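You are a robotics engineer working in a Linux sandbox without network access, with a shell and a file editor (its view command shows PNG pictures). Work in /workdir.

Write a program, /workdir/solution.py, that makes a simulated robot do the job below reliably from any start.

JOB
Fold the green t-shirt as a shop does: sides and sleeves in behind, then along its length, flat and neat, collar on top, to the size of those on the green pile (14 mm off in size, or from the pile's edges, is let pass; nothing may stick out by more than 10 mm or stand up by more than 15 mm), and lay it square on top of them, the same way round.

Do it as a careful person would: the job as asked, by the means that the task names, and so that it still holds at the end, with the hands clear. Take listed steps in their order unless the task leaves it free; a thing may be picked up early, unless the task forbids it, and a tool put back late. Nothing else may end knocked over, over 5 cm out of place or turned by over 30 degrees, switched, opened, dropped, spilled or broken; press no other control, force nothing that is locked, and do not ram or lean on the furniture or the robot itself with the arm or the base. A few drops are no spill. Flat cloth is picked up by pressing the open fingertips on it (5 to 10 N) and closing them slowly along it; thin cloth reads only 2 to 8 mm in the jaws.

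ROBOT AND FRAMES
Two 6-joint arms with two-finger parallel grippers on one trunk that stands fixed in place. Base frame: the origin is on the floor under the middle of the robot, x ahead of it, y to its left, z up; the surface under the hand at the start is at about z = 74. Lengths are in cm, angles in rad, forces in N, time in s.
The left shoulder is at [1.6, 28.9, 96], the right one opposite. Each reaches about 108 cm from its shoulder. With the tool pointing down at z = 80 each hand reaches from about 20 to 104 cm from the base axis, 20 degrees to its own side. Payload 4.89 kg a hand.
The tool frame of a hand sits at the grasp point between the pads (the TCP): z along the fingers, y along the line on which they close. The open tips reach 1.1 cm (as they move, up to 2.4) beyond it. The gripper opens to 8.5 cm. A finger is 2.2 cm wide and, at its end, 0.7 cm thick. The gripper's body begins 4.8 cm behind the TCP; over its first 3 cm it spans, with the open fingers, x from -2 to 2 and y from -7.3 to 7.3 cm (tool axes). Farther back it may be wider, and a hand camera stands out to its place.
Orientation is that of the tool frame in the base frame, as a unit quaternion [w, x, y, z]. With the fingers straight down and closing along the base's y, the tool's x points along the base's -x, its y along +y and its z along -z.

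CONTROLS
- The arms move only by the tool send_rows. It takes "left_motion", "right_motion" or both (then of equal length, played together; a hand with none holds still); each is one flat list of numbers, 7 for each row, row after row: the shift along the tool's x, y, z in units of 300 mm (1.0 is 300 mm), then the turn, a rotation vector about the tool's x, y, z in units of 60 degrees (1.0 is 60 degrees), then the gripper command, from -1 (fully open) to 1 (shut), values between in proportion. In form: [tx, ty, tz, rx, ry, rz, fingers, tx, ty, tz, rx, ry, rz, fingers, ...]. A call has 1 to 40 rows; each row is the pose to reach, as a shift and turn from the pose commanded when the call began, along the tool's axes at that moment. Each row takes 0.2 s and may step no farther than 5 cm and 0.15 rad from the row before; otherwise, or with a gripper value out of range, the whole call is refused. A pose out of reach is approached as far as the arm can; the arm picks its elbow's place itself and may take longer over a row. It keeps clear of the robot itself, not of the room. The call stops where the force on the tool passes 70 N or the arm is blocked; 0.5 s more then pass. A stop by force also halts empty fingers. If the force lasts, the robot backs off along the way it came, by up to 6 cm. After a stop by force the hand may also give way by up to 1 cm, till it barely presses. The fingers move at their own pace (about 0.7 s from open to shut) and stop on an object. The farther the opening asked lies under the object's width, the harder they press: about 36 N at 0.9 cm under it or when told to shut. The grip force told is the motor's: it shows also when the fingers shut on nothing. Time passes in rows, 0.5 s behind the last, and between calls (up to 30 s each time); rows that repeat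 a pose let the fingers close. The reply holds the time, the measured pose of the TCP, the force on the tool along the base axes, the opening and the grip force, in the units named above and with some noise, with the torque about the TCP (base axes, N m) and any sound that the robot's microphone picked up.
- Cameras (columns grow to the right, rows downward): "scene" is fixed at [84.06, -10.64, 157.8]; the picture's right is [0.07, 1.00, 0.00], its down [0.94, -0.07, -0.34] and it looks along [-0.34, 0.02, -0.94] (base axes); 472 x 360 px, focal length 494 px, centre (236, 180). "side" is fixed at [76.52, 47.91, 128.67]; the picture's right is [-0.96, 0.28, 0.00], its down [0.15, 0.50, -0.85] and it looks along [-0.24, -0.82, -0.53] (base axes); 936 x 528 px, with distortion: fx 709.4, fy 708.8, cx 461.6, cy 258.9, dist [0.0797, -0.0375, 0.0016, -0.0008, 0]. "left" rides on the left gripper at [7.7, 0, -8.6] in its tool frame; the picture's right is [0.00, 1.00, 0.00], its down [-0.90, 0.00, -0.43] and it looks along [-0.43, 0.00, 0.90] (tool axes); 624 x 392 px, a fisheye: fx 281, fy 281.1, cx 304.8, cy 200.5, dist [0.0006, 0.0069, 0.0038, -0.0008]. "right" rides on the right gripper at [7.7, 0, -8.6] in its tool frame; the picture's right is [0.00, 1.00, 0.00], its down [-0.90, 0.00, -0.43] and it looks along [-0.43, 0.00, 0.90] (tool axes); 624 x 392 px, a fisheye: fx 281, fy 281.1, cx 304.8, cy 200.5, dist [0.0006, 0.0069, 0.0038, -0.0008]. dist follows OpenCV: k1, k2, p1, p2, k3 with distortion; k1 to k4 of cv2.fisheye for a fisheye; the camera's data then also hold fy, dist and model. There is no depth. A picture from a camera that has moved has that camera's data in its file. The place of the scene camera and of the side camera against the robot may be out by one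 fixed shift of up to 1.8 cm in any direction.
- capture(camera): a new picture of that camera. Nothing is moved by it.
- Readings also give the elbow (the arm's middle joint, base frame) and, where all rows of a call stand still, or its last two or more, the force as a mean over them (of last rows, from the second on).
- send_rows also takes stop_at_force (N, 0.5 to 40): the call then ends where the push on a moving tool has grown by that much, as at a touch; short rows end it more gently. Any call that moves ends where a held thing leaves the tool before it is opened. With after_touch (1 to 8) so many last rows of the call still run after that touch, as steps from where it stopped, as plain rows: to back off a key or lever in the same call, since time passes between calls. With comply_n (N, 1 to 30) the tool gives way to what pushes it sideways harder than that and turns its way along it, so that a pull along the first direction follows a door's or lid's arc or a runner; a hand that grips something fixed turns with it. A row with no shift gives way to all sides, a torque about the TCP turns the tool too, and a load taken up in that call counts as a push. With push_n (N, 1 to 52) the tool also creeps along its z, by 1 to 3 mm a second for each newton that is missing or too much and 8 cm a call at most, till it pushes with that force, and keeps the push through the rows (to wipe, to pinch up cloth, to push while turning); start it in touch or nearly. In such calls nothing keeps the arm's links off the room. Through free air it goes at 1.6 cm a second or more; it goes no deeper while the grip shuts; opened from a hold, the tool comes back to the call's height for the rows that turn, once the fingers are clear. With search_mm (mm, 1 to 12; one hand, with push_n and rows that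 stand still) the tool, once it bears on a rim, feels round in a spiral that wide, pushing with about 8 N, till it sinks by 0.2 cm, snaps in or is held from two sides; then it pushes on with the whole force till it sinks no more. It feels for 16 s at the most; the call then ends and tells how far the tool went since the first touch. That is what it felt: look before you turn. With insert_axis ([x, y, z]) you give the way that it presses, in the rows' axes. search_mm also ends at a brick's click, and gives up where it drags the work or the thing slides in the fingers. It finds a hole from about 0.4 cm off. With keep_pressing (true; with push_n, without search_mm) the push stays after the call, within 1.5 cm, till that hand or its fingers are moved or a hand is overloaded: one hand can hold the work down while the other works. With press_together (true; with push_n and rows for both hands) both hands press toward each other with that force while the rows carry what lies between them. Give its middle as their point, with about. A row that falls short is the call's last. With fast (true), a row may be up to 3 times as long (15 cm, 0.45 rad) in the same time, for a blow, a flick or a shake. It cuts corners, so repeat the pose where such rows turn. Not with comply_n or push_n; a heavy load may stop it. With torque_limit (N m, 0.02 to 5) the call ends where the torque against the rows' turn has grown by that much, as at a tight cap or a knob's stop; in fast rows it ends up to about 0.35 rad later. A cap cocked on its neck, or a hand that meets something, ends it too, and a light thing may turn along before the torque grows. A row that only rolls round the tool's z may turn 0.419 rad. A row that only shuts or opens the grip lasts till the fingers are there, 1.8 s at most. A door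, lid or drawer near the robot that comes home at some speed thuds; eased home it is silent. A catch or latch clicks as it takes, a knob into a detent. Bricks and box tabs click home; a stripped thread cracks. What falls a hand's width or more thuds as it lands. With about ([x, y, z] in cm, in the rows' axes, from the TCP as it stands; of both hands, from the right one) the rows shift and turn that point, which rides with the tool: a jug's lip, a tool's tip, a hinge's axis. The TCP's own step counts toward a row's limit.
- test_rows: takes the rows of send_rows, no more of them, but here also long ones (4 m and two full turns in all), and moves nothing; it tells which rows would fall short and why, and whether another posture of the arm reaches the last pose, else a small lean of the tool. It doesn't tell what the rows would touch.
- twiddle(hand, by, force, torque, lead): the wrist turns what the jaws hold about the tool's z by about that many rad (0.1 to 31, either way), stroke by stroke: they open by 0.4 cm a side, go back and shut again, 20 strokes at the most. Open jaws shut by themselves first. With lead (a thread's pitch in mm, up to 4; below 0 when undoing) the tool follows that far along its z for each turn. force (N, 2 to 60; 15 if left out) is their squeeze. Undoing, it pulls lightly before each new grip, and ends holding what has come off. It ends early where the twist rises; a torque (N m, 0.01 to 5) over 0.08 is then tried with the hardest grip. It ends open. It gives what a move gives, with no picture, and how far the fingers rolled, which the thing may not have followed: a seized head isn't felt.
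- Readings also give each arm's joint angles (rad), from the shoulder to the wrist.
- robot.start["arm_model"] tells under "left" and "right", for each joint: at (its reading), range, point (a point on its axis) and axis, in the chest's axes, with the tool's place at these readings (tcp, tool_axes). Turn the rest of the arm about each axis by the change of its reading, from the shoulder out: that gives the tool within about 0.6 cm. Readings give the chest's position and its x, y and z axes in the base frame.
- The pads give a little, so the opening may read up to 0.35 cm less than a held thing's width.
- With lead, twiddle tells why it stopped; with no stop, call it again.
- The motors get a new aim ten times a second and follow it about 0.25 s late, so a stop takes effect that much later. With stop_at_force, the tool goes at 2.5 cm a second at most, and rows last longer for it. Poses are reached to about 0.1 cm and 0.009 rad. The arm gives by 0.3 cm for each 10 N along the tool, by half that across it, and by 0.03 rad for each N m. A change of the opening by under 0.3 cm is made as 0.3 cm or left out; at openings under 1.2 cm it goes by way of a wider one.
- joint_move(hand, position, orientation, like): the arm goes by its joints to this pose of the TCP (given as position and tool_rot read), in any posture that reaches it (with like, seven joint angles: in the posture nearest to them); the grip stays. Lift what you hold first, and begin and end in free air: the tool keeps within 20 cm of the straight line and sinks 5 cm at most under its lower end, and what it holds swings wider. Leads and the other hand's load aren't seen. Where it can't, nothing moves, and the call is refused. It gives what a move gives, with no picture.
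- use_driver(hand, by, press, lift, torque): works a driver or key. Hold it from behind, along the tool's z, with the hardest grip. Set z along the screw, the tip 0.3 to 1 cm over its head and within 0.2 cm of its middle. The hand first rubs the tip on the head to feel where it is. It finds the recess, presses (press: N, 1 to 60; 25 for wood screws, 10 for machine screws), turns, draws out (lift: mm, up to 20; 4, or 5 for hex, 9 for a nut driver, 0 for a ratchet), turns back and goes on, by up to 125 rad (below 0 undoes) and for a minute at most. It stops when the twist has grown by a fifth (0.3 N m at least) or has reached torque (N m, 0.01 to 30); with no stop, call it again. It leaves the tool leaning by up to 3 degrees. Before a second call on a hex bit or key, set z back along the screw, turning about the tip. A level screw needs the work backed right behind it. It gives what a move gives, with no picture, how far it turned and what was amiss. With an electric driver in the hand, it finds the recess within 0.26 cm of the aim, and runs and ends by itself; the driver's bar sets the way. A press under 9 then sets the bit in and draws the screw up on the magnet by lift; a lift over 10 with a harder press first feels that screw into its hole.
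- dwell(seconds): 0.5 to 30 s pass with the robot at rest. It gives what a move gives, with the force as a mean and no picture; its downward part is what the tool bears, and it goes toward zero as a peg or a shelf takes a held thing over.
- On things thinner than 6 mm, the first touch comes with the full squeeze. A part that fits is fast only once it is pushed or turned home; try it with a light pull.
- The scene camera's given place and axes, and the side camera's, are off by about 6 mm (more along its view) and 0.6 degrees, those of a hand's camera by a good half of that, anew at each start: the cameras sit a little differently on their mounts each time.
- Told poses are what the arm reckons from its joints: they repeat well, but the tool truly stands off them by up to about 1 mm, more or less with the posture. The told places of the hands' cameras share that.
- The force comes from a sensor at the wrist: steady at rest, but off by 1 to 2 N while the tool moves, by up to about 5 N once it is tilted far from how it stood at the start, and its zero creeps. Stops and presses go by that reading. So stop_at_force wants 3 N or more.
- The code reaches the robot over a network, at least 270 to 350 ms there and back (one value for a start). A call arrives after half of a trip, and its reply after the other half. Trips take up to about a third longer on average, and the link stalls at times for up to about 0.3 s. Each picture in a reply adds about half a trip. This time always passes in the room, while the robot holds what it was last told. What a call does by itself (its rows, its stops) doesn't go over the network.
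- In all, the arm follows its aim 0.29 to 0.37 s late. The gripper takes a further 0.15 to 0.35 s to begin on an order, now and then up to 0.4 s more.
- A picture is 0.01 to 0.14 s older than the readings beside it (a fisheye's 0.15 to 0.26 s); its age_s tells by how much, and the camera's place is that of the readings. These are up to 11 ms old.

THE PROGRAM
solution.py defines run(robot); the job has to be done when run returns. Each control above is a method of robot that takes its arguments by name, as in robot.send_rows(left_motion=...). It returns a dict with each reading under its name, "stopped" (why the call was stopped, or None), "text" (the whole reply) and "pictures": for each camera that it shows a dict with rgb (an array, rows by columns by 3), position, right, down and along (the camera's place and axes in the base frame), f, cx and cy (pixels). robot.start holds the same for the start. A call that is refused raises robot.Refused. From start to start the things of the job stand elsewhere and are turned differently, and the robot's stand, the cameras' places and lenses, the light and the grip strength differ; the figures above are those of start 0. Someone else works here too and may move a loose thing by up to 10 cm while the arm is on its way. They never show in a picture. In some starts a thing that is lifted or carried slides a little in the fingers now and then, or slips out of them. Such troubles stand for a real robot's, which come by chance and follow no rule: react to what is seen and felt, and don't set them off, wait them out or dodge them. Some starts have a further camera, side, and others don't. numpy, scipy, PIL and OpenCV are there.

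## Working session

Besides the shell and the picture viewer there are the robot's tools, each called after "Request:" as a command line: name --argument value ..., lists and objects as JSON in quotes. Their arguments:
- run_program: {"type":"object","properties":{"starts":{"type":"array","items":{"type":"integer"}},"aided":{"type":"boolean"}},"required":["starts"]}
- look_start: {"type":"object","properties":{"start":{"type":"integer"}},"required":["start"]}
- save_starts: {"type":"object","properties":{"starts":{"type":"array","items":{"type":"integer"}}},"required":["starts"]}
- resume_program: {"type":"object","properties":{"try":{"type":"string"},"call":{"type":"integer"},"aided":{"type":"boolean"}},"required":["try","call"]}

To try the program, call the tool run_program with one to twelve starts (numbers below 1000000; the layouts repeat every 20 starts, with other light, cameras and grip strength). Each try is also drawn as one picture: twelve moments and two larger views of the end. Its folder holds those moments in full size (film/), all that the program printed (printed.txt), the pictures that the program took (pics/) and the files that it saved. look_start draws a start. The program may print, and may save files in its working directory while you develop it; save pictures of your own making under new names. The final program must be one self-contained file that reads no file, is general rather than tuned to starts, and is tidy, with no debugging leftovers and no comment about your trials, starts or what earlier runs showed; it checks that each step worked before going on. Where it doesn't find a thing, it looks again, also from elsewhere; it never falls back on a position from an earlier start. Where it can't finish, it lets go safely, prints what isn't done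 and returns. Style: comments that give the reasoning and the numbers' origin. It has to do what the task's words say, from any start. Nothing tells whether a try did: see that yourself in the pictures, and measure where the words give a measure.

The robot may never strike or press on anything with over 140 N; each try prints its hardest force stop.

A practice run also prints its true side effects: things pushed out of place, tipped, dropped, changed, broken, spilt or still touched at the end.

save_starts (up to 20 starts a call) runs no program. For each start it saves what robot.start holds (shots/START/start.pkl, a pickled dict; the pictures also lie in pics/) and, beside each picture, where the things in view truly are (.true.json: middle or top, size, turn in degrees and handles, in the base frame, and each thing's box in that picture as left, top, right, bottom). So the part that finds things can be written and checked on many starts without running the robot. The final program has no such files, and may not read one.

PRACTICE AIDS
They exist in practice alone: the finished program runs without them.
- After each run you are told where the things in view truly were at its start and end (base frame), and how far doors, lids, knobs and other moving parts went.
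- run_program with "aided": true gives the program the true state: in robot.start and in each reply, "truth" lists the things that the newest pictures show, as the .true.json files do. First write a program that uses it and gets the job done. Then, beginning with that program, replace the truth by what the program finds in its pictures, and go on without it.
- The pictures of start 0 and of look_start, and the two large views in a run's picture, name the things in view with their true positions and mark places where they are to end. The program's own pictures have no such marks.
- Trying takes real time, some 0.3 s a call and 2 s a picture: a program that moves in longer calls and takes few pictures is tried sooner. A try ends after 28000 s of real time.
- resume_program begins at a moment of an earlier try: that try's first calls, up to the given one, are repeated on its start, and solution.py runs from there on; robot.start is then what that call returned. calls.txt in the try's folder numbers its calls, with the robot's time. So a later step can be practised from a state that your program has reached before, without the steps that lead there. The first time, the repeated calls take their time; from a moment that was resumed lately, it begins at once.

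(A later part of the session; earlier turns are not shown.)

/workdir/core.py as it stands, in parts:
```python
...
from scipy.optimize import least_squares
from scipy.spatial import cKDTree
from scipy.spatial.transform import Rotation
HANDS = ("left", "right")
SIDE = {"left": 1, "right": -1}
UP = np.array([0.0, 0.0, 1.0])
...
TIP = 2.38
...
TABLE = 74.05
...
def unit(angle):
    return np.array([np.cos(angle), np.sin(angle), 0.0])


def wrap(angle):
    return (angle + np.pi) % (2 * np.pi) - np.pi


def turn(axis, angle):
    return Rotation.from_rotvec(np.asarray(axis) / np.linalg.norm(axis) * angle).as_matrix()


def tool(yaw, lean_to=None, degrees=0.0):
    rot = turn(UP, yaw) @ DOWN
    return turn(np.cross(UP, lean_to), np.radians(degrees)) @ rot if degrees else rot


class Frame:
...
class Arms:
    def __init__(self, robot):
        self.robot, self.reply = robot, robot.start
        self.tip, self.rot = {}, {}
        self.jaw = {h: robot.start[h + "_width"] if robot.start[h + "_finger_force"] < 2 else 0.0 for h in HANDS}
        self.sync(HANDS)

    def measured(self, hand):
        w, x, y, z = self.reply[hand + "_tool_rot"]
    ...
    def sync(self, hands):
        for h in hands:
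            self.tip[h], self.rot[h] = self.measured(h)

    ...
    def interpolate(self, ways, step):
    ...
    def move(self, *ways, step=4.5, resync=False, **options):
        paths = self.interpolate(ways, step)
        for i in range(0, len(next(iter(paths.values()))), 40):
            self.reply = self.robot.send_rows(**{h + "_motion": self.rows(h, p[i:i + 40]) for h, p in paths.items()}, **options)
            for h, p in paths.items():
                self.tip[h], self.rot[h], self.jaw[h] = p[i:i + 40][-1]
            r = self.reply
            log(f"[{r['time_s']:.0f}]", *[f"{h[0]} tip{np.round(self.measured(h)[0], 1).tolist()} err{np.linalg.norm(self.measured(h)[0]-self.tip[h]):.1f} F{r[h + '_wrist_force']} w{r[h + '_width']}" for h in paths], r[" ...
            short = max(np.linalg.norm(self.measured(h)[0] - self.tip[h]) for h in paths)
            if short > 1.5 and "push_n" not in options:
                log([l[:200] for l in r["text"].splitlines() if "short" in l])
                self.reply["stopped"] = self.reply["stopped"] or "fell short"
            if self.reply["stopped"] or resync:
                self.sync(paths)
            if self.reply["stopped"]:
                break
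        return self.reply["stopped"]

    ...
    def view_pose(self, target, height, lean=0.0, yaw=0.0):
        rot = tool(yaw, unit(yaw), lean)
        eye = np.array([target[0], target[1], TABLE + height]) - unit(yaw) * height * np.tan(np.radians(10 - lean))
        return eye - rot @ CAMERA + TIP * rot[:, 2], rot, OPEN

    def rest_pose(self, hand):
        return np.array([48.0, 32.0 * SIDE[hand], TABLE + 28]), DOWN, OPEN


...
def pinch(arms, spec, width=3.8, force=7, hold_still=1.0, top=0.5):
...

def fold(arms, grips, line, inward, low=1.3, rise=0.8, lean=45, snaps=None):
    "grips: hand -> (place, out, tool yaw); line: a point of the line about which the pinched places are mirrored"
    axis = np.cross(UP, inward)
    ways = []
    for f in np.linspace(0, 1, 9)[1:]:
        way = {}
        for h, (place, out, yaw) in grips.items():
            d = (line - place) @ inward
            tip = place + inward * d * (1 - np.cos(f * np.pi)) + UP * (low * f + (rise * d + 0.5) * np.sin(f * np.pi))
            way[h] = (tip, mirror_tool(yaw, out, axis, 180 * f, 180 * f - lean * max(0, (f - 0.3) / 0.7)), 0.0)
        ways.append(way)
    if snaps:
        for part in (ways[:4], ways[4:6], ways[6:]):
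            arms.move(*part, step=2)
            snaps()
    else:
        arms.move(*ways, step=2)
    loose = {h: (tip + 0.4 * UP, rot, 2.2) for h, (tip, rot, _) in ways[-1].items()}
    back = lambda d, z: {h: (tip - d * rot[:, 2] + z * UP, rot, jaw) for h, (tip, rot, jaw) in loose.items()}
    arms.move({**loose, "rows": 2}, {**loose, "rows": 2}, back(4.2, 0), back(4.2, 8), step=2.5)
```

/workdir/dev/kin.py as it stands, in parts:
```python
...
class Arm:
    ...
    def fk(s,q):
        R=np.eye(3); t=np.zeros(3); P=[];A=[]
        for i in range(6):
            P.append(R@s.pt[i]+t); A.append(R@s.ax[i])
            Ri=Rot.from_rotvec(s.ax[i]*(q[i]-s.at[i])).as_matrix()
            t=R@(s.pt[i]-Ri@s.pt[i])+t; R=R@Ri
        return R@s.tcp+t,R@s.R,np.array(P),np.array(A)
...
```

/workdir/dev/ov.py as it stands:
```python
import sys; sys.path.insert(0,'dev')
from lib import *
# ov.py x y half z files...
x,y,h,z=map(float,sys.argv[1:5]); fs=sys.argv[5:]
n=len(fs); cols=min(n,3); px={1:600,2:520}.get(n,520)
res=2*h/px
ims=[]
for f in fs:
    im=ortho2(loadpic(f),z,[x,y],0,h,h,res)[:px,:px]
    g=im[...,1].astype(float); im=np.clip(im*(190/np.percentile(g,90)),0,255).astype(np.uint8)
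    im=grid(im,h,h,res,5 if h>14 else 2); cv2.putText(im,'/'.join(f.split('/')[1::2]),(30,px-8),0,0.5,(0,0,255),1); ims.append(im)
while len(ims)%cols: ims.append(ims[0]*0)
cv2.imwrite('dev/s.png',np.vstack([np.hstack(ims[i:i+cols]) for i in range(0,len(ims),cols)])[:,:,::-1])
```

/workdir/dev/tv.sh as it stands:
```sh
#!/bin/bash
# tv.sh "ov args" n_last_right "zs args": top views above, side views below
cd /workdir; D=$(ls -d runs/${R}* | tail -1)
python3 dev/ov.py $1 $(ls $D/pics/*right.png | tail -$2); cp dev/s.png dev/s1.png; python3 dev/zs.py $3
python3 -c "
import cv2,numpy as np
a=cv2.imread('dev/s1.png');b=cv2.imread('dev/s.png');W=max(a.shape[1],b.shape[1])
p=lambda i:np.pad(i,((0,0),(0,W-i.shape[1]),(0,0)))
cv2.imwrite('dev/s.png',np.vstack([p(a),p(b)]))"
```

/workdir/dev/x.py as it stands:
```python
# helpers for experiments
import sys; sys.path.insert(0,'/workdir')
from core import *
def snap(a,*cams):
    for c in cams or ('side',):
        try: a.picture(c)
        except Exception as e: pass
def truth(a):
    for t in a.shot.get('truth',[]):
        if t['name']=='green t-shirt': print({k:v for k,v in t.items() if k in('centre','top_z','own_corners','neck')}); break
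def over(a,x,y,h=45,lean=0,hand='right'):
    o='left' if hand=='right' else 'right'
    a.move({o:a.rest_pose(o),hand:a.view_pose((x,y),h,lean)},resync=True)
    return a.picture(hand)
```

```bash
cd /workdir && cut -c1-220 runs/026_start10/printed.txt | head -8; cat runs/026_start10/calls.txt | sed -n 17,45p | tr '\n' ';'; cat dev/kin.py; R=026 dev/tv.sh "58 1 22 74.3" 2 "4 330 20 _side 58,1,80 58,1,76"
```

```text
[49] l tip[73.6, -7.0, 77.3] err0.1 F[-0.3, 0.0, 0.2] w0.27 r tip[50.0, -7.2, 83.3] err0.1 F[0.0, 0.3, 0.0] w0.24 
[52] l tip[73.6, -5.2, 76.9] err0.1 F[-0.6, 0.6, 0.9] w0.27 r tip[49.9, -0.1, 81.1] err0.1 F[0.9, -0.2, 0.3] w0.24 
[54] l tip[73.6, -4.4, 75.3] err0.1 F[-0.2, 1.4, 0.8] w0.27 r tip[49.9, 2.8, 75.4] err0.1 F[1.1, 0.8, 0.9] w0.24 
[57] l tip[73.6, -1.5, 86.7] err0.0 F[-0.6, 1.3, 0.2] w2.16 r tip[49.9, 5.8, 86.8] err0.1 F[1.2, 1.1, 0.2] w2.25 
{'centre': [57.3, 2.6, 74.4], 'top_z': 76.0, 'own_corners': [[75.2, 13.5, 74.2], [74.8, -3.0, 75.1], [49.4, 4.3, 75.6], [48.9, 20.8, 75.0]], 'neck': [42.0, 0.3, 74.2]}
[67] l tip[71.9, -1.9, 86.5] err24.7 F[0.1, 1.5, 0.6] w0.0 r tip[52.5, 4.0, 86.3] err23.3 F[1.3, 0.8, 0.6] w0.0 stopped in row 1 (left hand): the arm was blocked (arm near the other arm); the commanded pose is now the me
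['left hand out of reach, approached as far as the arm can: row 1 (row 1: the arm would meet the other arm; short by 1.0 cm and 0.017 rad)', 'right hand out of reach, approached as far as the arm can: row 1 (row 1: the a
[68] l tip[71.9, -1.9, 86.5] err22.9 F[0.2, 1.6, 0.4] w0.0 r tip[52.5, 4.0, 86.3] err23.2 F[1.2, 0.7, 0.4] w0.0 stopped in row 1 (left hand): the arm was blocked (arm near the other arm); the commanded pose is now the me
17 35.9 s capture;18 39.4 s send_rows;19 41.3 s send_rows;20 43.6 s send_rows;21 46.6 s send_rows;22 49.4 s send_rows;23 49.7 s capture;24 51.6 s send_rows;25 51.9 s capture;26 53.8 s send_rows;27 54.1 s capture;28 57.2 s send_rows;29 58.4 s send_rows;30 58.7 s capture;31 59.2 s capture;32 61.1 s send_rows;33 62.0 s send_rows;34 63.1 s send_rows;35 66.1 s send_rows;36 67.0 s send_rows;37 67.3 s capture;38 68.4 s send_rows;39 68.7 s capture;40 69.8 s send_rows;41 70.1 s capture;42 71.2 s send_rows;43 73.0 s send_rows;44 73.3 s capture;45 73.8 s capture;import numpy as np
from scipy.spatial.transform import Rotation as Rot
class Arm:
    def __init__(s,m,chest=(0,0,96.)):
        k=[0,1,3,4,5,6]
        s.at=np.array(m['at'])[k]; s.rng=np.array(m['range'])[k]
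        s.pt=np.array(m['point'])[k]+chest; s.ax=np.array(m['axis'])[k]; s.ax/=np.linalg.norm(s.ax,axis=1)[:,None]
        s.tcp=np.array(m['tcp'])+chest; U,_,V=np.linalg.svd(np.array(m['tool_axes']).T); s.R=U@V
    def fk(s,q):
        R=np.eye(3); t=np.zeros(3); P=[];A=[]
        for i in range(6):
            P.append(R@s.pt[i]+t); A.append(R@s.ax[i])
            Ri=Rot.from_rotvec(s.ax[i]*(q[i]-s.at[i])).as_matrix()
            t=R@(s.pt[i]-Ri@s.pt[i])+t; R=R@Ri
        return R@s.tcp+t,R@s.R,np.array(P),np.array(A)
    def ik(s,p,R,q=None,n=60):
        q=s.at.copy() if q is None else q.copy()
        for _ in range(n):
            p0,R0,P,A=s.fk(q)
            e=np.r_[p-p0,20*Rot.from_matrix(R@R0.T).as_rotvec()]
            if np.linalg.norm(e)<0.02: break
            J=np.vstack([np.cross(A,p0-P).T,20*A.T])
            dq=J.T@np.linalg.solve(J@J.T+0.5*np.eye(6),e); dq*=min(1,0.25/np.abs(dq).max())
            q=np.clip(q+dq,s.rng[:,0],s.rng[:,1])
        return q,np.linalg.norm(e)
```

View /workdir/dev/s.png

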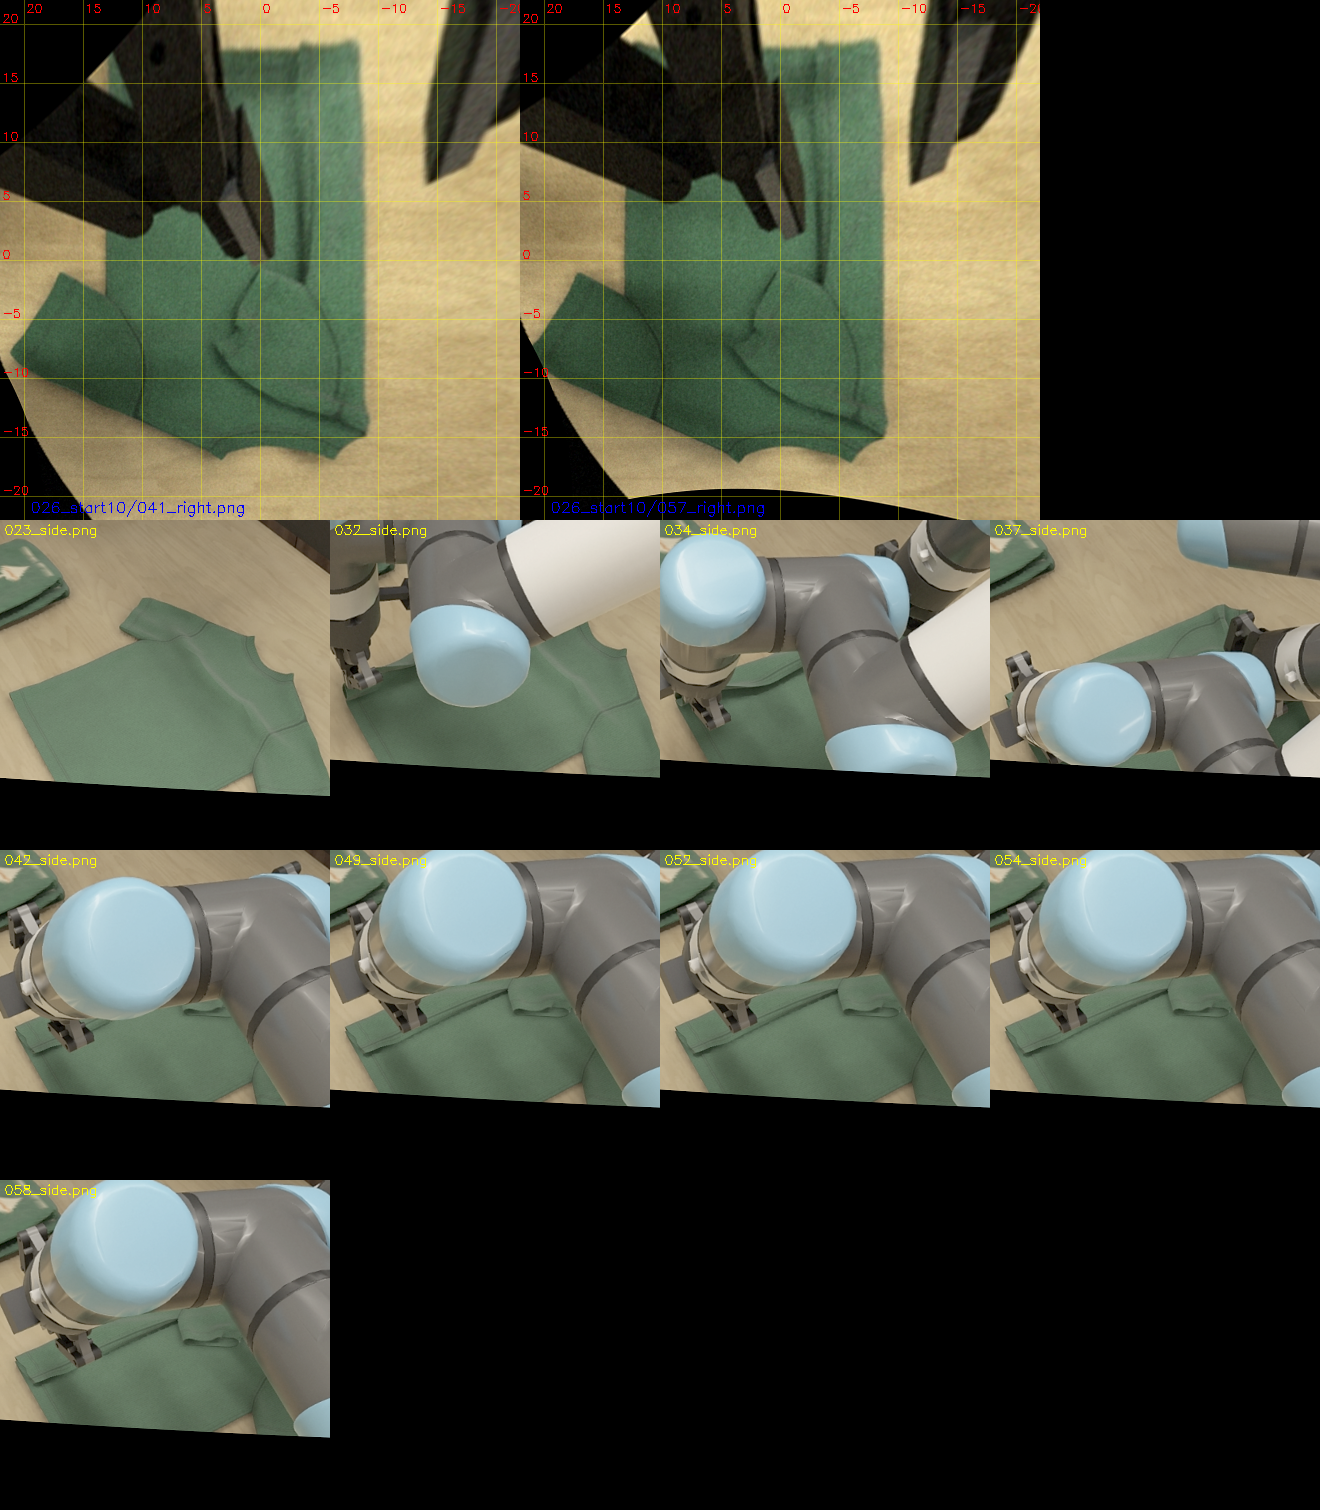

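```bash
cd /workdir
ls shots | head -3; python3 - <<'E'
import pickle,numpy as np,sys
sys.path.insert(0,'dev')
from kin import *
np.set_printoptions(precision=2,suppress=True)
s=pickle.load(open('shots/10/start.pkl','rb'))
for h in('left','right'):
    A=Arm(s['arm_model'][h]); p,R,P,X=A.fk(A.at); print(h,p,A.at); print(np.c_[P,X,A.rng])
print(s.keys()); print(s['arm_model']['left'].keys())
E
```

```text
0
1
10
left [59.25 19.97 98.52] [0.16 0.23 1.72 1.95 1.57 0.16]
[[  6.    42.    96.     0.     0.    -1.    -2.97   2.97]
 [  3.84  28.37  96.     0.16   0.99   0.    -1.66   1.95]
 [ 15.45  39.79 137.38   0.16   0.99   0.     0.03   2.86]
 [ 51.36  34.1  122.73  -0.16  -0.99   0.    -1.15   4.76]
 [ 49.37  21.56 122.73   0.99  -0.16   0.    -2.97   2.97]
 [ 59.25  19.98 112.73   0.     0.     1.    -3.05   3.05]]
right [ 52.63 -19.28  99.72] [0.19 0.09 1.86 1.95 1.57 0.19]
[[  6.   -42.    96.     0.     0.     1.    -2.97   2.97]
 [  3.36 -28.45  96.    -0.19   0.98   0.    -1.66   1.95]
 [  9.47 -40.61 138.34  -0.19   0.98   0.     0.03   2.86]
 [ 45.25 -33.65 123.93   0.19  -0.98   0.    -1.15   4.76]
 [ 42.83 -21.18 123.93  -0.98  -0.19   0.    -2.97   2.97]
 [ 52.64 -19.27 113.92  -0.    -0.    -1.    -3.05   3.05]]
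dict_keys(['stopped', 'text', 'time_s', 'left_position', 'left_tool_rot', 'left_wrist_force', 'left_wrist_torque', 'left_width', 'left_finger_force', 'left_joint angles', 'left_elbow', 'right_position', 'right_tool_rot', 'right_wrist_force', 'right_wrist_torque', 'right_width', 'right_finger_force', 'right_joint angles', 'right_elbow', 'chest position', 'chest axes', 'pictures', 'arm_model'])
dict_keys(['at', 'range', 'point', 'axis', 'slides', 'tcp', 'tool_axes'])
```

View /workdir/runs/026_start10/film.png

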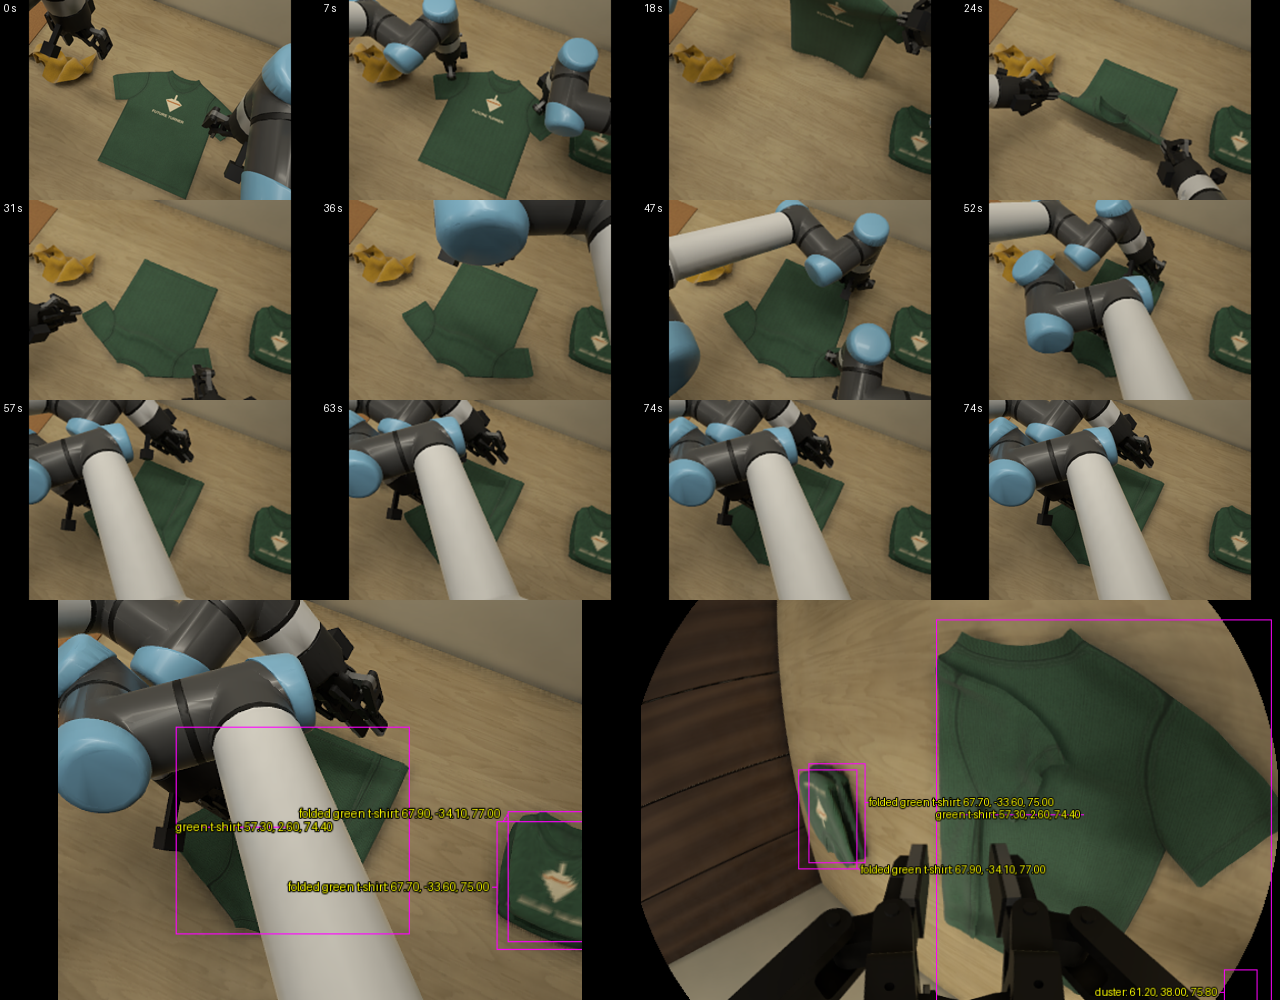

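```bash
cd /workdir && cat >> core.py <<'E'


class ArmModel:
    """One arm's joints from robot.start["arm_model"], and its links as chains of balls."""

    def __init__(self, model, chest):
        moving = [i for i, (low, high) in enumerate(model["range"]) if high > low]
        self.moving = moving
        self.home, self.range = np.array(model["at"])[moving], np.array(model["range"])[moving]
        self.points = np.array(model["point"])[moving] + chest
        self.axes = np.array(model["axis"], float)[moving]
        self.axes /= np.linalg.norm(self.axes, axis=1)[:, None]
        self.rot = Rotation.from_matrix(np.array(model["tool_axes"]).T).as_matrix()
        self.tip = np.array(model["tcp"]) + chest + TIP * self.rot[:, 2]

    def forward(self, angles):
        rot, shift, points, axes = np.eye(3), np.zeros(3), [], []
        for point, axis, step in zip(self.points, self.axes, Rotation.from_rotvec(self.axes * (angles - self.home)[:, None]).as_matrix()):
            points.append(rot @ point + shift)
            axes.append(rot @ axis)
            shift, rot = rot @ (point - step @ point) + shift, rot @ step
        return rot @ self.tip + shift, rot @ self.rot, np.array(points), np.array(axes)

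    def solve(self, tip, rot, angles):
        for _ in range(40):
            now, now_rot, points, axes = self.forward(angles)
            error = np.r_[tip - now, 20 * Rotation.from_matrix(rot @ now_rot.T).as_rotvec()]
            if np.linalg.norm(error) < 0.05:
                break
            jacobian = np.vstack([np.cross(axes, now - points).T, 20 * axes.T])
            step = jacobian.T @ np.linalg.solve(jacobian @ jacobian.T + 0.5 * np.eye(6), error)
            angles = np.clip(angles + step * min(1, 0.25 / np.abs(step).max()), *self.range.T)
        return angles, np.linalg.norm(error)

    def balls(self, angles, jaw):
        tip, rot, (base, shoulder, elbow, wrist1, wrist2, flange), _ = self.forward(angles)
        hand = lambda x, y, back: tip + rot @ [x, y, -back]
        wrist3 = hand(0, 0, 26.6)
        cap = lambda p, q: p + (p - q) * 1.8 / np.linalg.norm(p - q)
        links = [(shoulder, elbow + wrist2 - wrist1, 6.0), (elbow, wrist1, 4.3), (cap(wrist1, wrist2), wrist2, 4.3),
                 (cap(wrist2, wrist3), wrist3, 4.3), (hand(0, 0, 28.4), hand(0, 0, 11), 4.3),
                 (hand(0, -4.8, 10), hand(0, 4.8, 10), 2.2), (hand(-3.5, 0, 15), hand(8, 0, 12.5), 2.2)]
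        links += [(hand(0, s * (jaw / 2 + 0.4), 1.2), hand(0, s * (jaw / 2 + 2), 7), 1.2) for s in (-1, 1)]
        return np.vstack([np.c_[np.linspace(p, q, n), np.full(n, r)] for p, q, r in links
                          for n in [int(np.linalg.norm(q - p) / (0.6 * r)) + 2]])


def clearance(a, b):
    return (cdist(a[:, :3], b[:, :3]) - a[:, 3:] - b[:, 3]).min()
E
sed -i 's/^from scipy.spatial import cKDTree/from scipy.spatial import cKDTree\nfrom scipy.spatial.distance import cdist/' core.py
cat > dev/fake.py <<'E'
# a robot without a world: follows rows by IK and reports clearances
import sys,pickle; sys.path.insert(0,'/workdir')
from core import *
import core
class Fake:
    class Refused(Exception): pass
    def __init__(s,start=10,quiet=False):
        s.start=pickle.load(open(f'/workdir/shots/{start}/start.pkl','rb')); s.quiet=quiet
        s.M={h:ArmModel(s.start['arm_model'][h],np.array([0,0,96.])) for h in HANDS}
        s.q={h:s.M[h].home.copy() for h in HANDS}; s.pose={h:s.M[h].forward(s.q[h])[:2] for h in HANDS}; s.jaw={h:8.5 for h in HANDS}; s.t=0; s.hist=[]
        s.start.update(s.reply())
    def reply(s):
        r={'stopped':None,'text':'','time_s':s.t}
        for h in HANDS:
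            p,R=s.pose[h]; x,y,z,w=Rotation.from_matrix(R).as_quat()
            q=list(s.q[h]); q.insert(2,0.)
            r.update({h+'_position':list(p-TIP*R[:,2]),h+'_tool_rot':[w,x,y,z],h+'_width':max(0.3,s.jaw[h]),h+'_wrist_force':[0,0,0],h+'_finger_force':0,h+'_joint angles':q})
        return r
    def send_rows(s,**k):
        rows={h:np.reshape(k[h+'_motion'],(-1,7)) for h in HANDS if h+'_motion' in k}; p0=dict(s.pose); st=[]
        for i in range(len(next(iter(rows.values())))):
            e=0
            for h,r in rows.items():
                p,R=p0[h]; R1=R@Rotation.from_rotvec(r[i,3:6]*np.pi/3).as_matrix(); p1=p-TIP*R[:,2]+R@r[i,:3]*30+TIP*R1[:,2]
                s.pose[h]=(p1,R1); s.jaw[h]=(1-r[i,6])*4.25; s.q[h],err=s.M[h].solve(p1,R1,s.q[h]); e=max(e,err)
            B={h:s.M[h].balls(s.q[h],s.jaw[h]) for h in HANDS}; A=np.vstack(list(B.values())); big=A[A[:,3]>2]
            st.append([clearance(*B.values()),(big[:,2]-big[:,3]).min()-TABLE,(A[A[:,0]>15,1]-A[A[:,0]>15,3]).min(),e,max(s.q[h][2] for h in HANDS),min(s.q[h][2] for h in HANDS)]); s.t+=.2
        st=np.array(st); s.hist.append(st)
        if not s.quiet: print(f"rows {len(st):2d} arms {st[:,0].min():5.1f}@{st[:,0].argmin()} end {st[-1,0]:5.1f} table {st[:,1].min():4.1f} ymin {st[:,2].min():5.1f} ikerr {st[:,3].max():.1f} elbow {st[:,5].min():.2f}..{st[:,4].max():.2f}")
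        return s.reply()
    def capture(s,**k): return {'pictures':{k['camera']:{}}}
E
cat > dev/t1.py <<'E'
import sys; sys.path.insert(0,'/workdir/dev')
from fake import *; from x import *
core.VERBOSE=False
a=Arms(Fake()); over(a,59,1)
F=Frame(75.6,0.9,np.radians(-179.5))
for sg,far,near in((1,'left','right'),):
        E=7.6; out=F.across*sg
        yo=lambda o:wrap(np.arctan2(o[1],o[0])+sg*np.pi/2)
        grips={far:(F(2,sg*10.6),out,yo(out)),near:(F(25.7,sg*18.0),out,yo(out))}
        a.move({h:(p+18*UP,tool(y),3.8) for h,(p,o,y) in grips.items()})
        pinch(a,{h:(p,o,tool(y)) for h,(p,o,y) in grips.items()})
        fold(a,grips,F(0,sg*(E+0.35)),-out,snaps=lambda:0)
        print('jam'); a.move({'left':(np.array([71.9,-1.9,86.5]),a.rot['left'],0),'right':(np.array([52.5,4,86.3]),a.rot['right'],0)})
        over(a,55,1,38); print(np.round(a.robot.hist[-1][:,0],1))
E
python3 dev/t1.py
```

```text
rows  6 arms  19.4@4 end  19.5 table 16.0 ymin -43.1 ikerr 0.0 elbow 1.15..1.98
rows 12 arms   6.8@8 end  10.1 table 16.0 ymin -43.0 ikerr 0.0 elbow 0.65..1.98
rows  5 arms  10.1@3 end  10.1 table  7.4 ymin -43.5 ikerr 0.0 elbow 0.70..2.17
rows  7 arms  10.1@0 end  10.1 table  7.4 ymin -42.1 ikerr 0.0 elbow 0.79..2.17
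rows 10 arms  10.1@1 end  10.1 table  7.4 ymin -42.0 ikerr 0.0 elbow 0.79..2.17
rows  8 arms   5.7@7 end   5.7 table  7.8 ymin -41.7 ikerr 0.0 elbow 0.86..2.14
rows  4 arms   4.1@3 end   4.1 table  7.4 ymin -35.1 ikerr 0.0 elbow 1.17..1.73
rows  4 arms   3.8@1 end   3.9 table  3.1 ymin -26.6 ikerr 0.0 elbow 1.18..1.42
rows 10 arms   1.8@9 end   1.8 table  3.3 ymin -21.8 ikerr 0.0 elbow 0.98..1.47
jam
rows  1 arms  -0.5@0 end  -0.5 table 14.1 ymin -22.6 ikerr 0.0 elbow 0.99..1.50
rows 10 arms  -4.8@1 end  17.8 table 16.0 ymin -37.9 ikerr 0.0 elbow 1.05..1.97
[-3.4 -4.8 -2.9  0.3  2.2  3.7  6.3  9.9 13.9 17.8]
```

```bash
cd /workdir && cat > dev/t2.py <<'E'
import sys; sys.path.insert(0,'/workdir/dev')
from fake import *
R=Fake(); M=R.M
def cl(poses,detail=False):
    B=[];E=0
    for h,(p,r) in poses.items():
        q=M[h].home
        q,e=M[h].solve(p+10*UP,DOWN,q); q,e=M[h].solve(p,r,q); B.append(M[h].balls(q,2.2)); E=max(E,e)
    D=cdist(B[0][:,:3],B[1][:,:3])-B[0][:,3:]-B[1][:,3]; i,j=np.unravel_index(D.argmin(),D.shape)
    return f"{D.min():4.1f}{'!' if E>0.3 else ' '}"+(f"{i},{j}" if detail else '')
ey=unit(np.pi/2)
for X,Y,yaw in((75.6,0.9,0),(72,1,0),(79,1,0),(75.6,5,0),(75.6,-4,0),(75.6,1,8),(75.6,1,-8)):
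  F=Frame(X,Y,np.radians(180+yaw)); print(X,Y,yaw)
  for nl,fl in((45,45),(35,45),(25,45),(35,35),(45,30),(25,25)):
    o=[]
    for sg,far,near in((1,'left','right'),(-1,'right','left')):
      for tilt in(0,10):
        i=-F.across*sg
        o.append(cl({far:(F(2,sg*5.3,1.5),tool(F.yaw+np.pi,i,fl)),near:(F(25.7,-sg*2.1,1.5),turn(np.cross(UP,F.along),np.radians(tilt))@tool(F.yaw+np.pi,i,nl))},X==75.6 and Y==.9))
    if (X,Y)==(75.6,.9) or nl==35 and fl==45: print('  ',nl,fl,*o)
E
python3 dev/t2.py
```

```text
75.6 0.9 0
   45 45  3.9 24,43  6.0 37,60  4.0 37,46  6.0 37,60
   35 45  3.9 37,46  6.3 37,60  4.1 37,46  6.4 37,60
   25 45  4.9 37,46  7.2 37,60  5.2 37,46  7.4 37,60
   35 35  4.1 37,45  6.8 37,60  4.2 37,45  6.9 37,60
   45 30  2.0 37,30  4.2 37,30  2.5 37,30  4.8 37,30
   25 25  4.2 37,45  7.7 37,46  4.3 37,45  7.8 37,46
72 1 0
   35 45  4.0   6.3   4.2   6.5 
79 1 0
   35 45  3.9   6.2   4.0   6.3 
75.6 5 0
   35 45  3.6   6.0   4.5   6.7 
75.6 -4 0
   35 45  4.4   6.7   3.7   6.1 
75.6 1 8
   35 45  5.2   7.3   2.6   4.6 
75.6 1 -8
   35 45  2.3   4.3   5.5   7.6 
```

```bash
cd /workdir && python3 - <<'E'
import re
s=open('core.py').read()
s=s.replace('''        self.sync(HANDS)

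    def measured''','''        self.models = {h: ArmModel(robot.start["arm_model"][h], np.array(robot.start["chest position"])) for h in HANDS}
        self.sync(HANDS)

    def rehearse(self, paths):
        """Least gap between the two arms along these paths, and the most by which a pose is out of reach."""
        angles = {h: np.array(self.reply[h + "_joint angles"])[self.models[h].moving] for h in HANDS}
        balls = {h: self.models[h].balls(angles[h], self.jaw[h]) for h in HANDS}
        gaps, miss = [], 0.0
        for poses in zip(*paths.values()):
            for h, (tip, rot, jaw) in zip(paths, poses):
                angles[h], error = self.models[h].solve(tip, rot, angles[h])
                balls[h], miss = self.models[h].balls(angles[h], jaw), max(miss, error)
            gaps.append(clearance(*balls.values()))
        return min(gaps), miss

    def pose(self, hand):
        return self.tip[hand], self.rot[hand], self.jaw[hand]

    def travel(self, goals):
        """Through free air to these poses: together, or one hand after the other where that leaves more room."""
        now = {h: self.pose(h) for h in goals}
        plans = [[goals]] + [[{**now, h: goals[h]}, goals] for h in goals if len(goals) > 1]
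        best, room = None, -np.inf
        for plan in plans:
            gap = self.rehearse(self.interpolate(plan, 4.5))[0]
            if gap > room + 0.5:
                best, room = plan, gap
            if room > 4:
                break
        return self.move(*best)

    def measured''')
s=s.replace('''        paths = self.interpolate(ways, step)
        for i in range''','''        paths = self.interpolate(ways, step)
        gap, miss = self.rehearse(paths)
        if gap < 2.5 or miss > 0.3:
            print(f"gap {gap:.1f} miss {miss:.1f}")
        assert gap > 0.5
        for i in range''')
i=s.index('def fold(arms'); j=s.index('class ArmModel')
s=s[:i]+'''def fold(arms, grips, inward, lean=42, low=1.3, rise=0.8, snaps=None):
    "grips: hand -> (place, tool yaw, travel, tilt)"
    ways = []
    for f in np.linspace(0, 1, 9)[1:]:
        way = {}
        for h, (place, yaw, travel, tilt) in grips.items():
            tip = place + inward * travel * (1 - np.cos(f * np.pi)) / 2 + UP * (low * f + (rise * travel / 2 + 0.5) * np.sin(f * np.pi))
            g = max(0, (f - 0.3) / 0.7)
            way[h] = (tip, Rotation.from_rotvec(g * np.cross(UP, tilt)).as_matrix() @ tool(yaw, inward, lean * g), 0.0)
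        ways.append(way)
    if snaps:
        for part in (ways[:4], ways[4:6], ways[6:]):
            arms.move(*part, step=2)
            snaps()
    else:
        arms.move(*ways, step=2)
    loose = {h: (tip + 0.4 * UP, rot, 2.2) for h, (tip, rot, _) in ways[-1].items()}
    back = lambda d, z: {h: (tip + d * inward + z * UP + z * 2 * grips[h][3], rot, jaw) for h, (tip, rot, jaw) in loose.items()}
    arms.move({**loose, "rows": 2}, {**loose, "rows": 2}, back(3, 3), back(3, 11), step=2.5)


'''+s[j:]
open('core.py','w').write(s)
s=open('dev/x.py').read()
s=s.replace("a.move({o:a.rest_pose(o),hand:a.view_pose((x,y),h,lean)},resync=True)","a.travel({o:a.rest_pose(o),hand:a.view_pose((x,y),h,lean)})")
open('dev/x.py','w').write(s)
E
cat > solution.py <<'E'
import sys; sys.path.insert(0,'/workdir/dev')
from x import *
import core
def run(robot):
    a=Arms(robot); core.VERBOSE=False
    F=Frame(75.6,0.9,np.radians(-179.5))
    for sg,far,near in((1,'left','right'),(-1,'right','left')):
        out=F.across*sg; yaw=F.yaw+np.pi
        grips={far:(F(2,sg*10.6),yaw,10.6-4.3,0*UP),near:(F(25.7,sg*18.0),yaw,18+2.8,0.14*F.along)}
        a.travel({h:(g[0]+14*UP,tool(yaw),3.8) for h,g in grips.items()})
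        pinch(a,{h:(g[0],out,tool(yaw)) for h,g in grips.items()})
        print(a.reply['left_width'],a.reply['right_width'])
        fold(a,grips,-out)
        a.travel({h:a.rest_pose(h) for h in HANDS})
        over(a,55,1,38); truth(a); snap(a,'side')
E
cat > dev/dry.py <<'E'
import sys; sys.path.insert(0,'/workdir/dev'); sys.path.insert(0,'/workdir')
from fake import *
import solution,time; t=time.process_time(); solution.run(Fake()); print(time.process_time()-t)
E
python3 dev/dry.py
```

```text
rows  8 arms  10.1@7 end  10.1 table 16.0 ymin -43.5 ikerr 0.0 elbow 0.72..2.04
rows  4 arms  10.1@2 end  10.1 table  7.4 ymin -43.5 ikerr 0.0 elbow 0.75..2.17
rows  7 arms  10.1@0 end  10.1 table  7.4 ymin -42.1 ikerr 0.0 elbow 0.79..2.17
rows 10 arms  10.1@1 end  10.1 table  7.4 ymin -42.0 ikerr 0.0 elbow 0.79..2.17
0.3 0.3
rows 18 arms   5.2@13 end   6.0 table  3.6 ymin -41.7 ikerr 0.0 elbow 0.86..2.14
rows 10 arms   5.0@9 end   5.0 table  3.8 ymin -22.8 ikerr 0.0 elbow 1.16..1.47
rows 10 arms   6.2@1 end  44.1 table 16.0 ymin -49.9 ikerr 0.0 elbow 1.34..1.98
rows  8 arms  17.8@7 end  17.8 table 16.0 ymin -46.8 ikerr 0.0 elbow 1.37..1.97
rows  6 arms  10.1@5 end  10.1 table 16.0 ymin -36.2 ikerr 0.0 elbow 0.65..2.06
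rows  4 arms  10.1@2 end  10.1 table  7.7 ymin -27.2 ikerr 0.0 elbow 0.68..2.20
rows  7 arms  10.1@0 end  10.1 table  7.7 ymin -26.4 ikerr 0.0 elbow 0.72..2.20
rows 10 arms  10.1@1 end  10.1 table  7.7 ymin -26.9 ikerr 0.0 elbow 0.73..2.20
0.3 0.3
rows 18 arms   5.2@13 end   6.0 table  3.6 ymin -37.8 ikerr 0.0 elbow 0.80..2.16
rows 10 arms   5.0@9 end   5.0 table  3.8 ymin -40.2 ikerr 0.0 elbow 1.20..1.44
rows 11 arms   5.9@1 end  44.1 table 16.0 ymin -49.9 ikerr 0.0 elbow 1.35..1.98
rows  8 arms  17.8@7 end  17.8 table 16.0 ymin -46.8 ikerr 0.0 elbow 1.37..1.97
0.46389204799999995
```

```bash
cd /workdir && sed -i 's/48.0, 32.0 \* SIDE\[hand\]/48.0, 28.0 * SIDE[hand]/' core.py
```

```text
(no output)
```

Request:
resume_program --try "runs/024_start10" --call 17 --aided true

```text
start 10: the program ran to its end; ended at 86 s after 20 calls; force stops 0; side effects: none; picture: runs/027_start10/film.png
truly, at the start (base frame, cm): green t-shirt middle [58.3, -1.8, 74.2], its own corners (two of the hem, then the upper outer ends) [[39.4, 10.8, 74.2], [40.7, -16.1, 74.4], [68.0, -22.3, 74.3], [66.0, 19.5, 74.3]], the middle of its top edge [74.3, -1.0, 74.2], 100% lying open; duster middle [61.2, 38.0, 75.8], its own corners [[58.7, 49.2, 74.5], [60.5, 39.5, 74.1], [70.2, 29.5, 74.8], [55.1, 40.9, 74.3]], 25% lying open; folded green t-shirt middle [67.9, -34.1, 77.0], turned -85.0 degrees; folded green t-shirt middle [67.7, -33.6, 75.0], turned -88.0 degrees
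truly, at the end (base frame, cm): green t-shirt middle [57.5, 0.8, 74.7], its own corners (two of the hem, then the upper outer ends) [[75.4, 5.3, 75.1], [74.7, -1.9, 75.4], [49.4, 5.2, 75.3], [49.6, -3.5, 75.4]], the middle of its top edge [42.1, 0.4, 74.2], 53% lying open; duster middle [61.2, 38.0, 75.8], its own corners [[58.7, 49.2, 74.5], [60.5, 39.5, 74.1], [70.2, 29.5, 74.8], [55.1, 40.9, 74.3]], 25% lying open
0.24 0.24
{'centre': [57.4, 2.8, 74.5], 'top_z': 76.2, 'own_corners': [[75.3, 13.4, 74.2], [74.6, -2.2, 75.4], [49.3, 5.0, 75.5], [49.0, 20.7, 75.0]], 'neck': [42.1, 0.2, 74.2]}
0.27 0.27
{'centre': [57.5, 0.8, 74.7], 'top_z': 76.7, 'own_corners': [[75.4, 5.3, 75.1], [74.7, -1.9, 75.4], [49.4, 5.2, 75.3], [49.6, -3.5, 75.4]], 'neck': [42.1, 0.4, 74.2]}
```

```bash
cd /workdir && dev/tv.sh "58 1 20 74.6" 2 "3 350 20 _side 58,1,76"
```

```text
(no output)
```

View /workdir/dev/s.png

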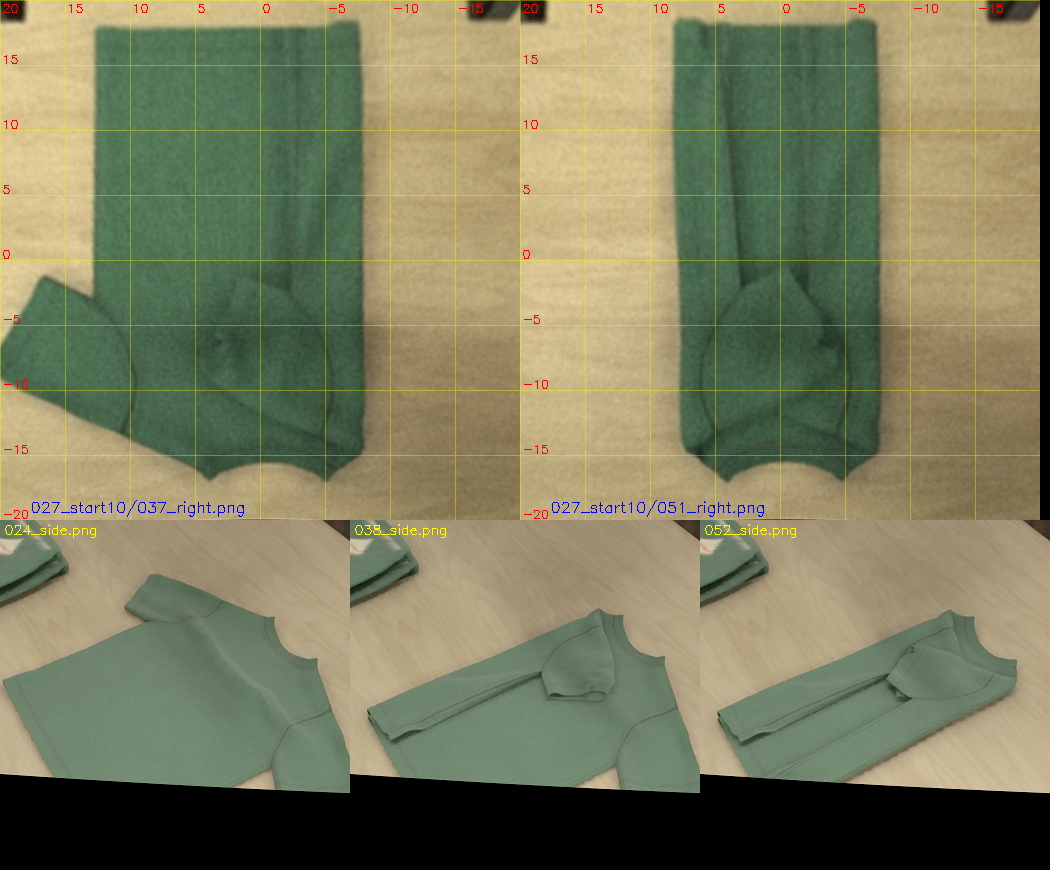

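```bash
cd /workdir
tail -1 runs/027_start10/calls.txt
cat > solution.py <<'E'
import sys; sys.path.insert(0,'/workdir/dev')
from x import *
import core
def run(robot):
    a=Arms(robot); core.VERBOSE=False
    F=Frame(75.3,1.0,np.radians(-179.0))
    yaw={h:F.yaw+np.pi-SIDE[h]*np.pi/2 for h in HANDS}
    grips={h:(F(30.0,-SIDE[h]*6.3),yaw[h],26.3,0*UP) for h in HANDS}
    a.travel({h:(g[0]+14*UP,tool(yaw[h]),4.2) for h,g in grips.items()})
    pinch(a,{h:(g[0],F.along,tool(yaw[h])) for h,g in grips.items()},width=4.4,force=8,top=1.0)
    print(a.reply['left_width'],a.reply['right_width']); snap(a,'left')
    fold(a,grips,-F.along,lean=30,low=2.0,rise=0.75,snaps=lambda:snap(a,'side'))
    a.travel({h:a.rest_pose(h) for h in HANDS})
    over(a,66,1,28); truth(a); snap(a,'side')
E
python3 dev/dry.py
```

```text
37 85.9 s capture
gap 1.2 miss 0.0
rows 12 arms   1.2@11 end   1.2 table 16.0 ymin -43.3 ikerr 0.0 elbow 1.75..1.98
gap 1.2 miss 0.0
rows  4 arms   1.2@2 end   1.2 table  7.9 ymin -40.0 ikerr 0.0 elbow 2.02..2.13
gap 1.2 miss 0.0
rows  7 arms   1.2@0 end   1.2 table  7.9 ymin -36.8 ikerr 0.0 elbow 2.11..2.13
gap 1.2 miss 0.0
rows 10 arms   1.2@7 end   1.2 table  7.9 ymin -36.8 ikerr 0.0 elbow 2.06..2.12
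0.3 0.3
gap 1.2 miss 0.0
rows 11 arms   1.2@10 end   1.2 table  9.6 ymin -38.6 ikerr 0.0 elbow 1.54..2.07
gap 1.2 miss 0.0
rows  6 arms   1.2@1 end   1.2 table 14.8 ymin -37.4 ikerr 0.0 elbow 1.05..1.50
gap 1.2 miss 0.0
rows  5 arms   1.2@0 end   1.2 table  6.4 ymin -35.7 ikerr 0.0 elbow 0.62..1.04
gap 1.2 miss 10.3
rows 10 arms   1.2@1 end   3.9 table  6.6 ymin -34.8 ikerr 11.5 elbow 0.03..0.70
rows 12 arms   5.8@0 end  41.1 table 16.0 ymin -46.9 ikerr 0.0 elbow 0.53..1.95
rows  9 arms  21.6@8 end  21.6 table 16.0 ymin -44.8 ikerr 0.0 elbow 1.15..1.95
0.37785960399999996
```

```bash
cd /workdir && python3 - <<'E'
s=open('core.py').read()
s=s.replace('''    back = lambda d, z: {h: (tip + d * inward + z * UP + z * 2 * grips[h][3], rot, jaw) for h, (tip, rot, jaw) in loose.items()}
    arms.move({**loose, "rows": 2}, {**loose, "rows": 2}, back(3, 3), back(3, 11), step=2.5)''','''    back = lambda d, z, k: {h: (tip + d * inward + z * UP + z * 2 * grips[h][3], tool(grips[h][1], inward, k * lean) if k < 1 else rot, jaw) for h, (tip, rot, jaw) in loose.items()}
    arms.move({**loose, "rows": 2}, {**loose, "rows": 2}, back(2.5, 2.5, 1), back(2.5, 10, 0.3), step=2.5)''')
s=s.replace("if gap < 2.5 or miss > 0.3:","if gap < 1.0 or miss > 0.3:")
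open('core.py','w').write(s)
E
python3 dev/dry.py | tail -5
```

```text
rows  5 arms   1.2@0 end   1.2 table  6.4 ymin -35.7 ikerr 0.0 elbow 0.62..1.04
rows  9 arms   1.2@1 end   1.2 table  6.6 ymin -36.0 ikerr 0.0 elbow 0.34..1.01
rows 12 arms   5.2@0 end  41.1 table 16.0 ymin -46.9 ikerr 0.0 elbow 1.09..1.95
rows  9 arms  21.6@8 end  21.6 table 16.0 ymin -44.8 ikerr 0.0 elbow 1.15..1.95
0.318343713
```

Request:
resume_program --try "runs/027_start10" --call 37 --aided true

```text
start 10: the program ran to its end; ended at 116 s after 16 calls; force stops 0; side effects: none; picture: runs/028_start10/film.png
truly, at the start (base frame, cm): green t-shirt middle [58.3, -1.8, 74.2], its own corners (two of the hem, then the upper outer ends) [[39.4, 10.8, 74.2], [40.7, -16.1, 74.4], [68.0, -22.3, 74.3], [66.0, 19.5, 74.3]], the middle of its top edge [74.3, -1.0, 74.2], 100% lying open; duster middle [61.2, 38.0, 75.8], its own corners [[58.7, 49.2, 74.5], [60.5, 39.5, 74.1], [70.2, 29.5, 74.8], [55.1, 40.9, 74.3]], 25% lying open; folded green t-shirt middle [67.9, -34.1, 77.0], turned -85.0 degrees; folded green t-shirt middle [67.7, -33.6, 75.0], turned -88.0 degrees
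truly, at the end (base frame, cm): green t-shirt middle [66.4, 1.3, 75.2], its own corners (two of the hem, then the upper outer ends) [[74.7, 5.5, 75.1], [74.0, -2.2, 75.2], [68.2, 5.7, 75.5], [65.5, 1.9, 74.4]], the middle of its top edge [74.2, 1.2, 74.7], 28% lying open; duster middle [61.2, 38.0, 75.8], its own corners [[58.7, 49.2, 74.5], [60.5, 39.5, 74.1], [70.2, 29.5, 74.8], [55.1, 40.9, 74.3]], 25% lying open; folded green t-shirt middle [67.9, -34.1, 77.0], turned -85.0 degrees; folded green t-shirt middle [67.7, -33.6, 75.0], turned -88.0 degrees
0.36 0.39
{'centre': [66.4, 1.3, 75.2], 'top_z': 77.6, 'own_corners': [[74.7, 5.5, 75.1], [74.0, -2.2, 75.2], [68.2, 5.7, 75.5], [65.5, 1.9, 74.4]], 'neck': [74.2, 1.2, 74.7]}
```

```bash
cd /workdir && ls runs/028*/pics | tr '\n' ' '; dev/tv.sh "67 1 13 75.5" 1 "4 350 15 0[56][3-9]_side|0[67][0-9]_side 60,1,80 65,1,79 67,1,77"
```

```text
053_side.json 053_side.png 060_left.json 060_left.png 062_side.json 062_side.png 065_side.json 065_side.png 067_side.json 067_side.png 073_right.json 073_right.png 074_side.json 074_side.png 
```

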